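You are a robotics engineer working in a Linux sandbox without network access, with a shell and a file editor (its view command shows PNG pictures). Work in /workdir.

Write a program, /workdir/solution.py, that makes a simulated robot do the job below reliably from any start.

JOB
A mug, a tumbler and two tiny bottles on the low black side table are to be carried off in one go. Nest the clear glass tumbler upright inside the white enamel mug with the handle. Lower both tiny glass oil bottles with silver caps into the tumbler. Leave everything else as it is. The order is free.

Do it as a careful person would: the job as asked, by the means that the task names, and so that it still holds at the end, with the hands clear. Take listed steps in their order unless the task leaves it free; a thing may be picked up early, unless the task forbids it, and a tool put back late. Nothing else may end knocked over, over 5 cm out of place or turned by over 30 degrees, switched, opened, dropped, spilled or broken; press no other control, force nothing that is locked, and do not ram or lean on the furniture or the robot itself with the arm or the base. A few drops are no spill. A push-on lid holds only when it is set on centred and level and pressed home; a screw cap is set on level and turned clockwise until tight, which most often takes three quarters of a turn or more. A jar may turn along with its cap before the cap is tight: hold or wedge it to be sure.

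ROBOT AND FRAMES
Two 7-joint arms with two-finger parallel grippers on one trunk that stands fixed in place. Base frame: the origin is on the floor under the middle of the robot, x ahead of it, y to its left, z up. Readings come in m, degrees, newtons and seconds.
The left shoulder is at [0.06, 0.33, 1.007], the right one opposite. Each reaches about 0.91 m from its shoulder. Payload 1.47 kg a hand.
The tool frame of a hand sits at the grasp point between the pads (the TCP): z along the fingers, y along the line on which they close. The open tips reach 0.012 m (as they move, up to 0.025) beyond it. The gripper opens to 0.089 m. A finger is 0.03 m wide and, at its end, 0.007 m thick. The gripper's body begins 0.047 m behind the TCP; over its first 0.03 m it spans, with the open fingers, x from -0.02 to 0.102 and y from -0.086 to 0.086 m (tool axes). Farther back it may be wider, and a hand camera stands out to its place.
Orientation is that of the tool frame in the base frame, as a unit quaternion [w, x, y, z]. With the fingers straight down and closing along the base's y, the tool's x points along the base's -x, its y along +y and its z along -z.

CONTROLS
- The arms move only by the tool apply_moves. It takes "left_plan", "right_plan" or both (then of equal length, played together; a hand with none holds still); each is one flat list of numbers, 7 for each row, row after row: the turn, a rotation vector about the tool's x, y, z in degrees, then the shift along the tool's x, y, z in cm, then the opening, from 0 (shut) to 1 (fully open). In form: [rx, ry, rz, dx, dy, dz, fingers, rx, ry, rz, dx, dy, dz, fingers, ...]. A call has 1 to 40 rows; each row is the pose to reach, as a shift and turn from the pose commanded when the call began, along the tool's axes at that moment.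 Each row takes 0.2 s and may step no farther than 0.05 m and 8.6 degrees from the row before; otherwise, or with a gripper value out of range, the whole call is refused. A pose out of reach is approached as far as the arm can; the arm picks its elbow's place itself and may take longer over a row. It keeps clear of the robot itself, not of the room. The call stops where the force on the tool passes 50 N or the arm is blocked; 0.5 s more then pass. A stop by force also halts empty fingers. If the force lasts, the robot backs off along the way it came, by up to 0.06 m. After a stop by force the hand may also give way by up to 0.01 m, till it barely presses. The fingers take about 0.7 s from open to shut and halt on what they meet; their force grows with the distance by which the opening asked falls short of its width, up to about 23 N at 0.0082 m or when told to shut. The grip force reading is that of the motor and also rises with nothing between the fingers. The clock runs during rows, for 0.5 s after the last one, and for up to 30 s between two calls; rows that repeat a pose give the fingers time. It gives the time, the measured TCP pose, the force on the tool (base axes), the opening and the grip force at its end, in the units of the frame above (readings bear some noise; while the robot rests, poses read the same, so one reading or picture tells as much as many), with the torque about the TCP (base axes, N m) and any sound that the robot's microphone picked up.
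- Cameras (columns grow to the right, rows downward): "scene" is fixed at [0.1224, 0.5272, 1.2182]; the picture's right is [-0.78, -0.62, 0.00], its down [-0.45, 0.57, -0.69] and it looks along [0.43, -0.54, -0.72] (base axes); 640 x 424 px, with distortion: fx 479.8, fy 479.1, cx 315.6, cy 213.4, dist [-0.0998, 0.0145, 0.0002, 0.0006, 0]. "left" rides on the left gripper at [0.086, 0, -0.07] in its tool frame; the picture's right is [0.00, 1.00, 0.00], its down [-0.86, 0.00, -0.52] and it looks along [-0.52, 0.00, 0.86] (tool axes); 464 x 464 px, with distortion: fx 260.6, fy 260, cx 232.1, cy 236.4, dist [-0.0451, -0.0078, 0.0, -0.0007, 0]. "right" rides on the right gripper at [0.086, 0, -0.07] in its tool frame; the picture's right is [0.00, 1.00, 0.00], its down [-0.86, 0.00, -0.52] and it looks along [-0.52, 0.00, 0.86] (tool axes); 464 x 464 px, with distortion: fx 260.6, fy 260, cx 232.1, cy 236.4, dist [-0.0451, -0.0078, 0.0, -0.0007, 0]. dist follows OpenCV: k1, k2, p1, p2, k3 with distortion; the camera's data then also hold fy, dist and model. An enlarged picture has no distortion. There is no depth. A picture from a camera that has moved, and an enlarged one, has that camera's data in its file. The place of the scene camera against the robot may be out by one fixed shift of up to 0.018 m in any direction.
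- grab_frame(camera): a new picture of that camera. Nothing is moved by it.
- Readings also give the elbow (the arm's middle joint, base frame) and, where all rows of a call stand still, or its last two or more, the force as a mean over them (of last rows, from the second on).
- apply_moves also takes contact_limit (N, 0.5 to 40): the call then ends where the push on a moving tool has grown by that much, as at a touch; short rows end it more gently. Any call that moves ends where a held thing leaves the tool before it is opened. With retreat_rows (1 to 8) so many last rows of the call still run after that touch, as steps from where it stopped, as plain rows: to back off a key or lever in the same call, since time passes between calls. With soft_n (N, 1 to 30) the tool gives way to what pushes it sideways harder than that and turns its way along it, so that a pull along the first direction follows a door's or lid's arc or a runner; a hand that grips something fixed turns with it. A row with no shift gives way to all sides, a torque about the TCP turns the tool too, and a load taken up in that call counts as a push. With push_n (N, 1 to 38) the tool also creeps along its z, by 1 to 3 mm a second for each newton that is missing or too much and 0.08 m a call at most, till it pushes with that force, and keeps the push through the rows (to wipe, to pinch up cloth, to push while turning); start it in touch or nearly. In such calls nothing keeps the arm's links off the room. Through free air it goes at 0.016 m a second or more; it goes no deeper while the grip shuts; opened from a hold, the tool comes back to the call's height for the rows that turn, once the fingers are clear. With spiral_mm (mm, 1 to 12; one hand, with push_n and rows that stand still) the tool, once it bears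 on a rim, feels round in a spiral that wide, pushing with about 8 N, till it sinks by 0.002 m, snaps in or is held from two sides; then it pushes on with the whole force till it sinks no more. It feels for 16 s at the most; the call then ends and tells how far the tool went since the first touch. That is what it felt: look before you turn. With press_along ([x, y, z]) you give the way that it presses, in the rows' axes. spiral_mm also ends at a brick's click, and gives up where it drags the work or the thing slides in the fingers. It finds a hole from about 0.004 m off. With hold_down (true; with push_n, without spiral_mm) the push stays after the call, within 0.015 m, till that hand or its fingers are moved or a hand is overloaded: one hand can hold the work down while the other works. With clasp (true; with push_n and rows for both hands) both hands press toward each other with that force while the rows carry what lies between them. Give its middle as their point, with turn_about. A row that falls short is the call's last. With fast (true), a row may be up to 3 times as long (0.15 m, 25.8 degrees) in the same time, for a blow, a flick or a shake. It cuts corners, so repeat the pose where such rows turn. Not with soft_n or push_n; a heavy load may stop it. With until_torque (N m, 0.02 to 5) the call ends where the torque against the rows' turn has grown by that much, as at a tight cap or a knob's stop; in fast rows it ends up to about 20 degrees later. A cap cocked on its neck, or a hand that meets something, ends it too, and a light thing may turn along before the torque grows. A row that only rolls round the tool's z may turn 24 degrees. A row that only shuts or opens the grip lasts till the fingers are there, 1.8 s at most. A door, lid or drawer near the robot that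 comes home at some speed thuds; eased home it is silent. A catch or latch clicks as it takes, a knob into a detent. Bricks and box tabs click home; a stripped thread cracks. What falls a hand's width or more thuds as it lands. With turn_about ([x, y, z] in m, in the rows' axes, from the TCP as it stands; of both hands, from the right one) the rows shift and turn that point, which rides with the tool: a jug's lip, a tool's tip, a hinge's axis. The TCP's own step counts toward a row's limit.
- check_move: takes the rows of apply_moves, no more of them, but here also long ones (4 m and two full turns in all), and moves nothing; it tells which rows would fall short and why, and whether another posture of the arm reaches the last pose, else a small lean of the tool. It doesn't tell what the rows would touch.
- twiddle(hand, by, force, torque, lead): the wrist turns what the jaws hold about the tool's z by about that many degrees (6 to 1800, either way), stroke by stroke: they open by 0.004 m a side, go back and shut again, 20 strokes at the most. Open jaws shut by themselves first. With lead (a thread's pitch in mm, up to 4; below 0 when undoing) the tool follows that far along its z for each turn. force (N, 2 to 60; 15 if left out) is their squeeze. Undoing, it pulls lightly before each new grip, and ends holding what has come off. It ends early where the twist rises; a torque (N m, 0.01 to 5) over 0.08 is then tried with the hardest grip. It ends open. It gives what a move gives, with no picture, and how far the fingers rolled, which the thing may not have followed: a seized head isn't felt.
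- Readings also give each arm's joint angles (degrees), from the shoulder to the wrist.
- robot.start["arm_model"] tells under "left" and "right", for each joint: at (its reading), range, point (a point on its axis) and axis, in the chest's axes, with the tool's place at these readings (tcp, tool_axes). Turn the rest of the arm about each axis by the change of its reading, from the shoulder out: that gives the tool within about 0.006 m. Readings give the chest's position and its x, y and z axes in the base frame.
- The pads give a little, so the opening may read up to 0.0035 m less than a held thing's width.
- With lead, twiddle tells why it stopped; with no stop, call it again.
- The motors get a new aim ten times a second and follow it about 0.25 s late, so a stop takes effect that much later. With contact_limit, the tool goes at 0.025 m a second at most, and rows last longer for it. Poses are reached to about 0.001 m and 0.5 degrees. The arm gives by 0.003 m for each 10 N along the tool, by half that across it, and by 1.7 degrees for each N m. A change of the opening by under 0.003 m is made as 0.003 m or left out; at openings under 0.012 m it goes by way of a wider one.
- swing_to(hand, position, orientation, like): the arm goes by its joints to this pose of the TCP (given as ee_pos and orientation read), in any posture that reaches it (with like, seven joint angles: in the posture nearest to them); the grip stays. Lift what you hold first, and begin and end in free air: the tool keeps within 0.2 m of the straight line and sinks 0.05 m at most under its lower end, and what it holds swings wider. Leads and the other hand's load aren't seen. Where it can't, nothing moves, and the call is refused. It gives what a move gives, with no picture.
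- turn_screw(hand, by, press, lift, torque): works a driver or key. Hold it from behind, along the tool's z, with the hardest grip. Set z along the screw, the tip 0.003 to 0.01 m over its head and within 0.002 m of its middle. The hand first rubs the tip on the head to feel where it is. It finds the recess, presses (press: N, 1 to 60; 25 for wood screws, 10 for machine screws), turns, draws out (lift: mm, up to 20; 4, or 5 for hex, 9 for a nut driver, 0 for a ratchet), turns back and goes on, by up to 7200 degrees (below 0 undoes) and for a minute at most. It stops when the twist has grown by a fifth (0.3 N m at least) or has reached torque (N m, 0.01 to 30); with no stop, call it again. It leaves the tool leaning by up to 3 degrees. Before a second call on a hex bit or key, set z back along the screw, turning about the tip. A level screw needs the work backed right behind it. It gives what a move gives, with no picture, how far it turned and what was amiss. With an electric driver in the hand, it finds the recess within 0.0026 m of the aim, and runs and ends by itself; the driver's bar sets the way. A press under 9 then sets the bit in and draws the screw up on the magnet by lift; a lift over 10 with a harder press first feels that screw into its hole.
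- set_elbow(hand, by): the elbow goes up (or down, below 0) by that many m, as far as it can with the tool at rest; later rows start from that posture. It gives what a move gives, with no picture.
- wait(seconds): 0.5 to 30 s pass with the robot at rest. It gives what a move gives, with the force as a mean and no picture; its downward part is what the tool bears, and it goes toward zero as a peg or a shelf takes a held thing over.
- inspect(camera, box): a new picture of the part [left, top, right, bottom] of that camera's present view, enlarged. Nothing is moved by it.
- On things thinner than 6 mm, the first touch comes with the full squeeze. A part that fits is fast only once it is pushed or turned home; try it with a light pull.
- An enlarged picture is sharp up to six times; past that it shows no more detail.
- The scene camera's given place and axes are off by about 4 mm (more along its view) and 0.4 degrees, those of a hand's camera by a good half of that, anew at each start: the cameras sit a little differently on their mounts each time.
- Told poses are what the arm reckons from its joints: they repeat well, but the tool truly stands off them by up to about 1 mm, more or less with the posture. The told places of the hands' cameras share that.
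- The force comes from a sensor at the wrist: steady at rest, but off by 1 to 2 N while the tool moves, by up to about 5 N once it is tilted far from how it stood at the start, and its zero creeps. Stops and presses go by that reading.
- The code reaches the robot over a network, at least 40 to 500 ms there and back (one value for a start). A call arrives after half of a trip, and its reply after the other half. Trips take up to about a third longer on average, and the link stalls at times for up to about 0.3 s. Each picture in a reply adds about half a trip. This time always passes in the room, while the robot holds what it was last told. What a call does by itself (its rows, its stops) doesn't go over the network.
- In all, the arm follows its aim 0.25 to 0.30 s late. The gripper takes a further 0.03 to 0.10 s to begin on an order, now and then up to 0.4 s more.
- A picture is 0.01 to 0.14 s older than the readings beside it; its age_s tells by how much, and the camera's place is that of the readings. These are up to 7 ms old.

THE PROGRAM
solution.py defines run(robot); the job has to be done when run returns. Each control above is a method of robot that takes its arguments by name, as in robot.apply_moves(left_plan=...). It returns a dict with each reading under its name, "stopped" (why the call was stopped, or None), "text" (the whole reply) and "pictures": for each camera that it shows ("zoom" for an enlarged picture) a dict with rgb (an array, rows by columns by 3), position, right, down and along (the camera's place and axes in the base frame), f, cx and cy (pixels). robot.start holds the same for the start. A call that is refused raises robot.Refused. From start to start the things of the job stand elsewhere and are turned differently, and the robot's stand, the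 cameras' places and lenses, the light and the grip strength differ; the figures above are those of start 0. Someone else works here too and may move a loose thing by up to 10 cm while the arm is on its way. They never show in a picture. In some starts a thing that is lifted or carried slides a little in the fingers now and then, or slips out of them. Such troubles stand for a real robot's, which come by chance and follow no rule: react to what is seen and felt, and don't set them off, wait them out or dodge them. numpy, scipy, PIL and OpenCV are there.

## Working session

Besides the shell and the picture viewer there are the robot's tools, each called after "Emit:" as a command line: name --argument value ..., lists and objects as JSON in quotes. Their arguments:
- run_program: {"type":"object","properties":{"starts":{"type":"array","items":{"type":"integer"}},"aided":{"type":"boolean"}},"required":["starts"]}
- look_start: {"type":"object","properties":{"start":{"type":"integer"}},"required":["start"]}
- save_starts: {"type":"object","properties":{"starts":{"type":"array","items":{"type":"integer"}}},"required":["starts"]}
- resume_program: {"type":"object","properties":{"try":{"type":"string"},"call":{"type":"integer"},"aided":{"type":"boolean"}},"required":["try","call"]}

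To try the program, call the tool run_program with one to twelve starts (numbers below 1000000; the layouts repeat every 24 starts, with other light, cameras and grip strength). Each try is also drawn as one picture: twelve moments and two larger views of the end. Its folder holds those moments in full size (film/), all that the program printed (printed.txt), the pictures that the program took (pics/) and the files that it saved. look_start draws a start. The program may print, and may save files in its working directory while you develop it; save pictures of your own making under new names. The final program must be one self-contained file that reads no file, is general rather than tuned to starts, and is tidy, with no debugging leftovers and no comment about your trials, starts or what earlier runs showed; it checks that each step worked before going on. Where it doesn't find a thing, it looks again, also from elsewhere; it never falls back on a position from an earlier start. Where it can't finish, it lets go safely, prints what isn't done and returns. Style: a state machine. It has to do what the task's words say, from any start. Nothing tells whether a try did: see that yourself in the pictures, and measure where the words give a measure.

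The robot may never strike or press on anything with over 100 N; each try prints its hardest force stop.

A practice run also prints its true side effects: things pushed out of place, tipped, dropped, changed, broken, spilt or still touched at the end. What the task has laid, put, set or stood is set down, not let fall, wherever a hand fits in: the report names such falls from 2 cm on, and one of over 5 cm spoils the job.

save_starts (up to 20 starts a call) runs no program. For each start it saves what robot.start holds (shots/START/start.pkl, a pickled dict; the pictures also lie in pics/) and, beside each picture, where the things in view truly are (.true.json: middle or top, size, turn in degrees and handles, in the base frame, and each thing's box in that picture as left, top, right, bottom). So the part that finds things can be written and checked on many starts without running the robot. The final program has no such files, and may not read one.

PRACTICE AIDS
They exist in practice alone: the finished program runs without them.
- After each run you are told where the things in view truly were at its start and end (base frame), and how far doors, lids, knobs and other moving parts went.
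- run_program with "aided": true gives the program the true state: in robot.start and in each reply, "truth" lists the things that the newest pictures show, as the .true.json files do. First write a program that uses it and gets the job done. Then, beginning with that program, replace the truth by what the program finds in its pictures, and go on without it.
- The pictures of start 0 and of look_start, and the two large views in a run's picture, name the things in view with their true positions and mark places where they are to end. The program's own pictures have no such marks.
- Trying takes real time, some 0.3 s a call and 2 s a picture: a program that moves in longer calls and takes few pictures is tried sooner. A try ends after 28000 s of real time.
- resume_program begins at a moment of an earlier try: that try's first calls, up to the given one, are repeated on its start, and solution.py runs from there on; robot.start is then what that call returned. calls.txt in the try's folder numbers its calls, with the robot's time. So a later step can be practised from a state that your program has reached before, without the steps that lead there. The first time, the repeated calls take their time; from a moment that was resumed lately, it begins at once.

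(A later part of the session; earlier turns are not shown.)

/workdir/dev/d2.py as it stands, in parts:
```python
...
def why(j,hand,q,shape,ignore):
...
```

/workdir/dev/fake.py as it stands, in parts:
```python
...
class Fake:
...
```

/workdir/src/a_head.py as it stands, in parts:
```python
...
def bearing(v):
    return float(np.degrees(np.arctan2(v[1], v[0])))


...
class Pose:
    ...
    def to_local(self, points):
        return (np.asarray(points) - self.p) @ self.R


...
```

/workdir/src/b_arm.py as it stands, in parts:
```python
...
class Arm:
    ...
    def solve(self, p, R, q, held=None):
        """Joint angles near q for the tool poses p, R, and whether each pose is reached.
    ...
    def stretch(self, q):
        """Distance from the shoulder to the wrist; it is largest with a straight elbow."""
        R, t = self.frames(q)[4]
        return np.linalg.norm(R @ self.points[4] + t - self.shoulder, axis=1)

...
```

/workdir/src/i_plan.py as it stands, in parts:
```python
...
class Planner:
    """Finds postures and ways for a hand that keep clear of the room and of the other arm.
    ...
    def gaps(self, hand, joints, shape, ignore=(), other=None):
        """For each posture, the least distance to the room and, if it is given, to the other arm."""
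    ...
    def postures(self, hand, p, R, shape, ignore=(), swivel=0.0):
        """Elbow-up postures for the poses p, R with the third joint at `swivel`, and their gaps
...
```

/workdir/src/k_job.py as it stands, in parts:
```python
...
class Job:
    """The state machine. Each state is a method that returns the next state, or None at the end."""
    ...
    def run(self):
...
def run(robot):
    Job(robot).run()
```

View /workdir/runs/008_start0/film.png

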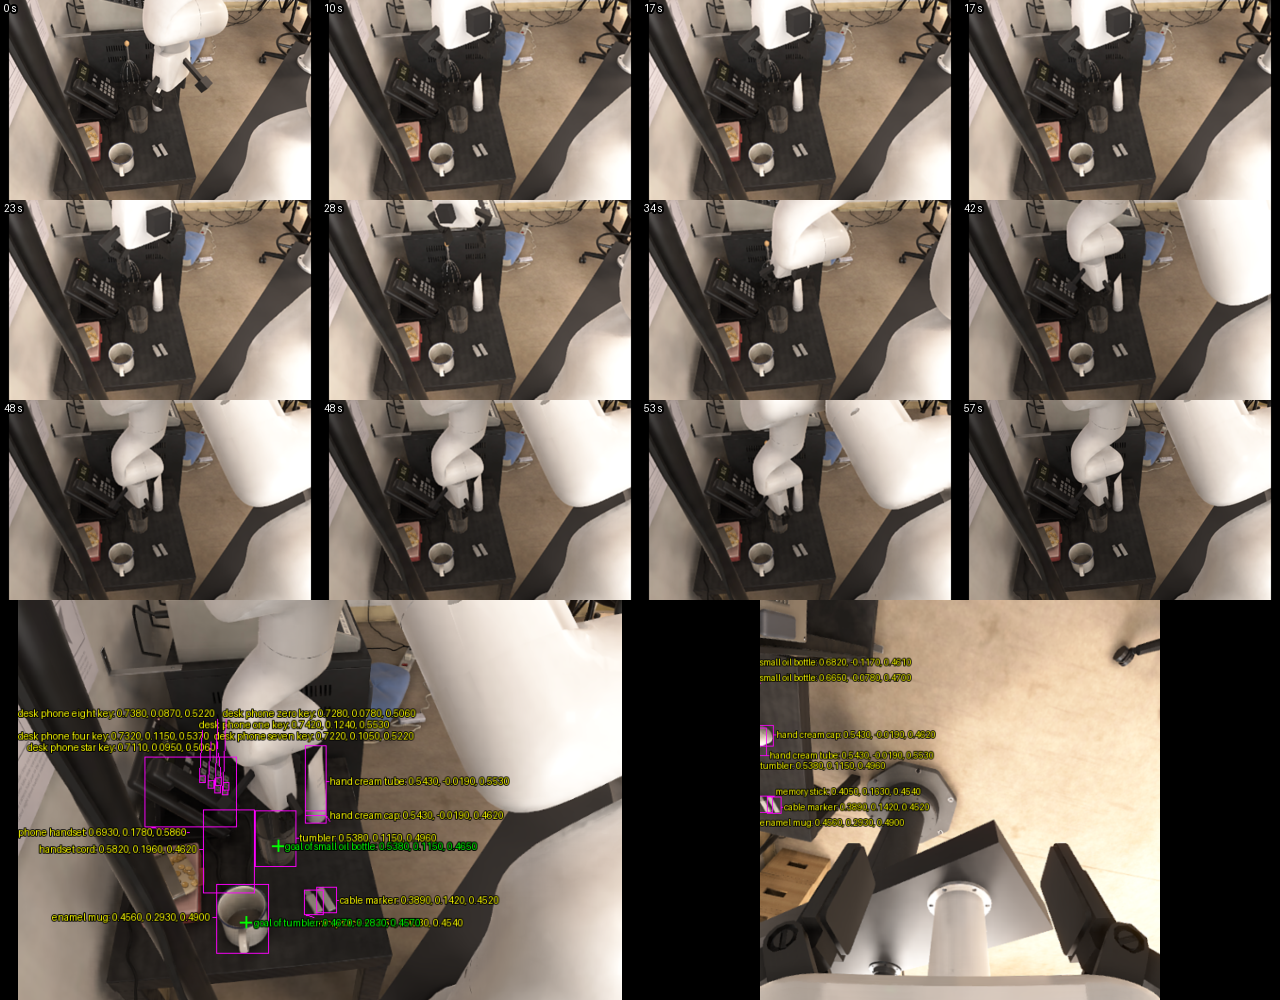

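```bash
cd /workdir/dev; cat > d1.py <<'E'
from d2 import *
import fake
oa=Planner.approaches
V=[False]
def ap(self,hand,poses,shape,ignore=(),swivel=0.):
    m,j=oa(self,hand,poses,shape,ignore,swivel)
    p, R = np.array([pose.p for pose in poses]), np.array([pose.R for pose in poses])
    q,g=self.postures(hand,p,R,shape,ignore,swivel)
    if np.isfinite(g).any() and V[0]:
        k=g.argmax();q2,_=hand.arm.solve(p[k:k+1]-0.05*R[k:k+1,:,2],R[k:k+1],q[k:k+1])
        print(' ap',hand.name,[t.name for t in ignore][:1],len(poses),round(swivel,2),'ik',np.isfinite(g).sum(),'gap',(g>0.002).sum(),'fin',np.isfinite(m).sum(),m.max().round(4),round(bearing(R[k,:,0])+45),why(J,hand,q[k],shape,ignore)[:2],why(J,hand,q2[0],shape,ignore)[:1])
    return m,j
Planner.approaches=ap
def cf(self,hand,joints,poses,shape,ignore):
    way=[]
    for i,pose in enumerate(poses):
        s,r=hand.arm.solve(pose.p[None], pose.R[None], joints[None], held=2)
        if not r[0]:
            if V[0]: print('   ik fail',i,len(poses),np.degrees(s[0]).round(),hand.arm.stretch(s).round(3),J.room.table.to_local(pose.p).round(3),round(bearing(pose.R[:,0])+45))
            return False
        joints=s[0];way.append(joints)
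    way=np.array(way);g=self.gaps(hand,way,shape,ignore);i=g.argmin();st=hand.arm.stretch(way).max()
    if V[0]: print('   follow',len(poses),'stretch',st.round(3),'min at',i,why(J,hand,way[i],shape,ignore)[:2],J.room.table.to_local(poses[i].p).round(3),round(bearing(poses[i].R[:,0])+45),'end',J.room.table.to_local(poses[-1].p).round(3),round(bearing(poses[-1].R[:,0])+45))
    return g.min()>0
Planner.can_follow=cf
of=Job.fetch
def fetch(self):
    V[0]=True
    try: return of(self)
    finally: V[0]=False
Job.fetch=fetch
for n in map(int,sys.argv[1:]):
    print('=====',n);f=Fake(n);J=Job(f);J.run()
E
python3 d1.py 9 | cut -c1-250 | uniq | head -40 > o1.txt & python3 d1.py 6 | cut -c1-250 | uniq > o2.txt; wait; cat o1.txt; grep -n "" o2.txt | awk 'NR<22 || (NR>30 && NR<62)'
```

```text
===== 9
grasp tumbler left 0.0186 -75 0 [ 35.  53.  -0.  92.   0.  35. -85.]
grip 0.07900000000000001 0.1 [0. 0. 0.] [-7.34455941e-10  4.50834023e-10  3.20811155e-10]
seat error [-2.95920843e-10 -2.74844036e-11 -7.99999988e-03] [0. 0. 0.]
 ap left [] 240 0.0 ik 229 gap 189 fin 188 0.02 45 [(0.034, 'F0', 0), (0.045, 'mug0.066', 41)] [(0.047, 'T1', -13)]
 ap left ['tall bottle'] 216 0.0 ik 40 gap 4 fin 0 -inf 70 [(0.006, 'massager0.135', 41), (0.007, 'short bottle0.022', 19)] [(-0.004, 'tube0.183', 15)]
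 ap left ['tall bottle'] 216 0.45 ik 37 gap 4 fin 0 -inf 70 [(0.006, 'massager0.135', 41), (0.007, 'short bottle0.022', 19)] [(-0.004, 'tube0.183', 15)]
 ap left ['tall bottle'] 216 -0.45 ik 38 gap 5 fin 0 -inf 70 [(0.006, 'massager0.135', 41), (0.007, 'short bottle0.022', 19)] [(-0.004, 'tube0.183', 15)]
 ap right ['tall bottle'] 216 0.0 ik 12 gap 4 fin 1 0.0024 75 [(0.006, 'short bottle0.022', 19), (0.006, 'tube0.183', 15)] [(0.002, 'tube0.183', 15)]
 ap right ['tall bottle'] 216 0.45 ik 13 gap 5 fin 3 0.0034 75 [(0.006, 'short bottle0.022', 19), (0.006, 'tube0.183', 15)] [(0.002, 'tube0.183', 15)]
 ap right ['tall bottle'] 216 -0.45 ik 14 gap 3 fin 0 -inf 65 [(0.006, 'tube0.183', 15), (0.007, 'short bottle0.022', 19)] [(-0.014, 'tube0.183', 15)]
 ap right ['tall bottle'] 360 -0.25 ik 135 gap 80 fin 74 0.02 50 [(0.028, 'F0', 19), (0.03, 'T2', -12)] [(0.047, 'T2', -13)]
   ik fail 16 32 [ 63. 109. -14.  31. 132. -42. -62.] [0.647] [0.357 0.026 0.504] 32
   ik fail 16 33 [ 63. 109. -14.  31. 132. -42. -62.] [0.647] [0.357 0.026 0.504] 32
   ik fail 16 35 [ 63. 109. -14.  31. 132. -42. -62.] [0.647] [0.357 0.026 0.504] 32
   ik fail 16 32 [ 63. 109. -14.  31. 132. -42. -62.] [0.647] [0.357 0.026 0.504] 32
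   ik fail 16 30 [ 63. 109. -14.  31. 132. -42. -62.] [0.647] [0.357 0.026 0.504] 32
   ik fail 16 31 [ 63. 109. -14.  31. 132. -42. -62.] [0.647] [0.357 0.026 0.504] 32
 ap right ['tall bottle'] 360 0.52 ik 127 gap 78 fin 67 0.02 35 [(0.028, 'F0', 19), (0.03, 'T2', -12)] [(0.046, 'T2', -12)]
   ik fail 14 29 [ 52. 114.  30.  23.  83. -54. -61.] [0.649] [0.357 0.026 0.504] 32
   ik fail 14 30 [ 52. 114.  30.  23.  83. -54. -61.] [0.649] [0.357 0.026 0.504] 32
   ik fail 14 28 [ 52. 114.  30.  23.  83. -54. -61.] [0.649] [0.357 0.026 0.504] 32
   ik fail 14 31 [ 52. 114.  30.  23.  83. -54. -61.] [0.649] [0.357 0.026 0.504] 32
   ik fail 14 29 [ 52. 114.  30.  23.  83. -54. -61.] [0.649] [0.357 0.026 0.504] 32
   ik fail 14 31 [ 52. 114.  30.  23.  83. -54. -61.] [0.649] [0.357 0.026 0.504] 32
 ap right ['tall bottle'] 360 0.34 ik 141 gap 87 fin 77 0.02 25 [(0.028, 'F0', 19), (0.042, 'T2', -12)] [(0.018, 'T0', -1)]
   ik fail 12 27 [ 53. 111.  20.  28.  91. -51. -59.] [0.648] [0.365 0.026 0.504] 34
   ik fail 12 28 [ 53. 111.  20.  28.  91. -51. -59.] [0.648] [0.365 0.026 0.504] 34
   ik fail 12 27 [ 53. 111.  20.  28.  91. -51. -59.] [0.648] [0.365 0.026 0.504] 34
   ik fail 12 28 [ 53. 111.  20.  28.  91. -51. -59.] [0.648] [0.365 0.026 0.504] 34
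   ik fail 12 31 [ 53. 111.  20.  28.  91. -51. -59.] [0.648] [0.365 0.026 0.504] 34
   ik fail 12 27 [ 53. 111.  20.  28.  91. -51. -59.] [0.648] [0.365 0.026 0.504] 34
   ik fail 12 25 [ 53. 111.  20.  28.  91. -51. -59.] [0.648] [0.365 0.026 0.504] 34
   ik fail 12 29 [ 53. 111.  20.  28.  91. -51. -59.] [0.648] [0.365 0.026 0.504] 34
 ap left ['short bottle'] 216 0.0 ik 6 gap 0 fin 0 -inf 10 [(-0.037, 'tube0.183', -1), (-0.017, 'massager0.11', 15)] [(-0.024, 'tube0.183', 39)]
 ap left ['short bottle'] 216 0.45 ik 4 gap 0 fin 0 -inf 0 [(-0.04, 'tube0.183', -2), (-0.03, 'massager0.11', 15)] [(-0.019, 'tube0.183', 37)]
 ap left ['short bottle'] 216 -0.45 ik 4 gap 0 fin 0 -inf 40 [(-0.026, 'tube0.183', -2), (-0.005, 'tall bottle0.05', 12)] [(0.006, 'tube0.183', 18)]
 ap right ['short bottle'] 216 0.0 ik 9 gap 0 fin 0 -inf 50 [(-0.002, 'tall bottle0.05', 13), (0.0, 'tall bottle0.04', 12)] [(0.014, 'tall bottle0.05', 4)]
 ap right ['short bottle'] 216 0.45 ik 11 gap 0 fin 0 -inf 50 [(-0.002, 'tall bottle0.05', 13), (0.0, 'tall bottle0.04', 12)] [(0.014, 'tall bottle0.05', 4)]
 ap right ['short bottle'] 216 -0.45 ik 10 gap 0 fin 0 -inf 60 [(0.002, 'F1', 34), (0.003, 'tall bottle0.05', 13)] [(0.019, 'F1', 34)]
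1:===== 6
2:grasp tumbler left 0.0196 -55 0 [ 16.  25.   0. 164.  -0.  -8. -84.]
3:grip 0.07900000000000001 0.1 [0. 0. 0.] [-3.36330963e-12  9.61009050e-13 -9.26703159e-13]
4:seat error [-2.03407846e-10 -1.01572362e-10 -7.99999990e-03] [0. 0. 0.]
5: ap left [] 240 0.0 ik 224 gap 145 fin 145 0.02 45 [(0.034, 'F0', 0), (0.043, 'tube0.183', 41)] [(0.043, 'tube0.183', 41)]
6: ap left ['tall bottle'] 216 0.0 ik 125 gap 18 fin 8 -0.0006 70 [(0.006, 'massager0.135', 41), (0.007, 'short bottle0.022', 19)] [(-0.004, 'tube0.183', 15)]
7: ap left ['tall bottle'] 216 0.45 ik 123 gap 18 fin 8 -0.0003 70 [(0.006, 'massager0.135', 41), (0.007, 'short bottle0.022', 19)] [(-0.004, 'tube0.183', 15)]
8: ap left ['tall bottle'] 216 -0.45 ik 123 gap 16 fin 8 0.0026 75 [(0.006, 'short bottle0.022', 19), (0.006, 'tube0.183', 15)] [(0.002, 'tube0.183', 15)]
9: ap right ['tall bottle'] 216 0.0 ik 38 gap 8 fin 5 0.0056 75 [(0.006, 'short bottle0.022', 19), (0.006, 'tube0.183', 15)] [(0.002, 'tube0.183', 15)]
10: ap right ['tall bottle'] 216 0.45 ik 37 gap 8 fin 6 0.0048 75 [(0.006, 'short bottle0.022', 19), (0.006, 'tube0.183', 15)] [(0.002, 'tube0.183', 15)]
11: ap right ['tall bottle'] 216 -0.45 ik 35 gap 5 fin 2 0.0041 75 [(0.006, 'short bottle0.022', 19), (0.006, 'tube0.183', 15)] [(0.002, 'tube0.183', 15)]
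12: ap right ['tall bottle'] 360 0.11 ik 100 gap 25 fin 18 0.02 95 [(0.028, 'F0', 0), (0.031, 'F1', 34)] [(0.028, 'F1', 34)]
13:   follow 25 stretch 0.624 min at 12 [(-0.055, 'F1', -3), (-0.027, 'F2', -3)] [0.372 0.026 0.504] 137 end [0.207 0.05  0.504] 125
14:   follow 26 stretch 0.624 min at 12 [(-0.055, 'F1', -3), (-0.027, 'F2', -3)] [0.372 0.026 0.504] 137 end [0.207 0.075 0.504] 125
15:   follow 27 stretch 0.624 min at 12 [(-0.055, 'F1', -3), (-0.027, 'F2', -3)] [0.372 0.026 0.504] 137 end [0.182 0.05  0.504] 125
16:   follow 25 stretch 0.624 min at 12 [(-0.055, 'F1', -3), (-0.027, 'F2', -3)] [0.372 0.026 0.504] 137 end [0.232 0.05  0.504] 125
17:   follow 6 stretch 0.597 min at 0 [(0.013, 'short bottle0.022', 19), (0.013, 'tube0.183', 15)] [0.477 0.116 0.504] 80 end [0.47  0.049 0.504] 65
18:grasp tall bottle right 0.0047 80 45 [ 40.  70.   6. 111.  12. -47.  -8.]
19: ap left ['tall bottle'] 216 0.0 ik 125 gap 18 fin 8 -0.0006 70 [(0.006, 'massager0.135', 41), (0.007, 'short bottle0.022', 19)] [(-0.004, 'tube0.183', 15)]
20: ap left ['tall bottle'] 216 0.45 ik 123 gap 18 fin 8 -0.0003 70 [(0.006, 'massager0.135', 41), (0.007, 'short bottle0.022', 19)] [(-0.004, 'tube0.183', 15)]
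21: ap left ['tall bottle'] 216 -0.45 ik 123 gap 16 fin 8 0.0026 75 [(0.006, 'short bottle0.022', 19), (0.006, 'tube0.183', 15)] [(0.002, 'tube0.183', 15)]
31:grasp tall bottle right 0.0047 80 45 [ 40.  70.   6. 111.  12. -47.  -8.]
32:grip 0.023 0.0 [0. 0. 0.] [-5.80652193e-10 -1.21731125e-09  8.80638396e-10]
33: ap right ['tall bottle'] 360 0.01 ik 101 gap 27 fin 17 0.02 95 [(0.028, 'F0', 0), (0.031, 'F1', 34)] [(0.028, 'F1', 34)]
34:   follow 27 stretch 0.623 min at 12 [(-0.055, 'F1', -3), (-0.027, 'F2', -3)] [0.372 0.026 0.504] 137 end [0.207 0.05  0.504] 125
35:   follow 28 stretch 0.623 min at 12 [(-0.055, 'F1', -3), (-0.027, 'F2', -3)] [0.372 0.026 0.504] 137 end [0.207 0.075 0.504] 125
36:   follow 28 stretch 0.626 min at 12 [(-0.055, 'F1', -3), (-0.027, 'F2', -3)] [0.372 0.026 0.504] 137 end [0.204 0.124 0.504] 110
37:   follow 29 stretch 0.623 min at 12 [(-0.055, 'F1', -3), (-0.027, 'F2', -3)] [0.372 0.026 0.504] 137 end [0.182 0.05  0.504] 125
38:   follow 25 stretch 0.623 min at 12 [(-0.055, 'F1', -3), (-0.027, 'F2', -3)] [0.372 0.026 0.504] 137 end [0.232 0.05  0.504] 125
39:   follow 6 stretch 0.595 min at 0 [(0.013, 'short bottle0.022', 19), (0.013, 'tube0.183', 15)] [0.477 0.116 0.504] 80 end [0.47  0.049 0.504] 65
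40:set down [-1.50665225e-09 -3.77345731e-09 -5.99999757e-03] [0. 0. 0.]
41:grasp tall bottle left 0.0191 120 0 [ 32.  41.  -0. 124.   1.  15. 106.]
42: ap left [] 216 0.0 ik 200 gap 130 fin 130 0.02 45 [(0.034, 'F0', 0), (0.043, 'tube0.183', 41)] [(0.043, 'tube0.183', 41)]
43: ap left ['short bottle'] 216 0.0 ik 108 gap 6 fin 5 0.0089 50 [(0.009, 'F1', 41), (0.014, 'massager0.11', 8)] [(0.024, 'tube0.183', 18)]
44: ap left ['short bottle'] 216 0.45 ik 102 gap 7 fin 6 0.0089 50 [(0.009, 'F1', 41), (0.014, 'massager0.11', 8)] [(0.024, 'tube0.183', 18)]
45: ap left ['short bottle'] 216 -0.45 ik 101 gap 2 fin 2 0.0054 55 [(0.005, 'tall bottle0.05', 38), (0.009, 'F1', 34)] [(0.018, 'tube0.183', 15)]
46: ap right ['short bottle'] 216 0.0 ik 43 gap 4 fin 4 0.0061 45 [(0.008, 'F1', 41), (0.014, 'massager0.11', 8)] [(0.015, 'tube0.183', 18)]
47: ap right ['short bottle'] 216 0.45 ik 40 gap 3 fin 3 0.0037 40 [(0.007, 'F1', 41), (0.01, 'tube0.183', 40)] [(0.006, 'tube0.183', 18)]
48: ap right ['short bottle'] 216 -0.45 ik 40 gap 4 fin 4 0.008 50 [(0.008, 'F1', -3), (0.014, 'massager0.11', 8)] [(0.024, 'tube0.183', 18)]
49: ap left ['short bottle'] 330 0.13 ik 185 gap 65 fin 38 0.019 5 [(0.019, 'F0', 19), (0.027, 'mug0.066', 39)] [(0.02, 'T0', -3)]
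50:   ik fail 3 44 [ 39. 107.   8.  29. 121. -49. -66.] [0.648] [0.483 0.117 0.496] 80
51:   ik fail 3 42 [ 39. 107.   8.  29. 121. -49. -66.] [0.648] [0.483 0.117 0.496] 80
52:   ik fail 3 52 [ 39. 107.   8.  29. 121. -49. -66.] [0.648] [0.483 0.117 0.496] 80
53:   ik fail 3 43 [ 39. 107.   8.  29. 121. -49. -66.] [0.648] [0.483 0.117 0.496] 80
54:   ik fail 3 44 [ 39. 107.   8.  29. 121. -49. -66.] [0.648] [0.483 0.117 0.496] 80
55:   ik fail 3 45 [ 39. 107.   8.  29. 121. -49. -66.] [0.648] [0.483 0.117 0.496] 80
56:   ik fail 3 39 [ 39. 107.   8.  29. 121. -49. -66.] [0.648] [0.483 0.117 0.496] 80
57:   ik fail 3 43 [ 39. 107.   8.  29. 121. -49. -66.] [0.648] [0.483 0.117 0.496] 80
58: ap left ['short bottle'] 330 0.09 ik 184 gap 63 fin 38 0.019 90 [(0.019, 'F0', 0), (0.027, 'tube0.183', 34)] [(0.014, 'tube0.183', 34)]
59:   ik fail 4 43 [ 40. 105.   5.  32. 124. -49. -63.] [0.647] [0.475 0.113 0.496] 82
60:   ik fail 4 41 [ 40. 105.   5.  32. 124. -49. -63.] [0.647] [0.475 0.113 0.496] 82
61:   ik fail 4 51 [ 40. 105.   5.  32. 124. -49. -63.] [0.647] [0.475 0.113 0.496] 82
```

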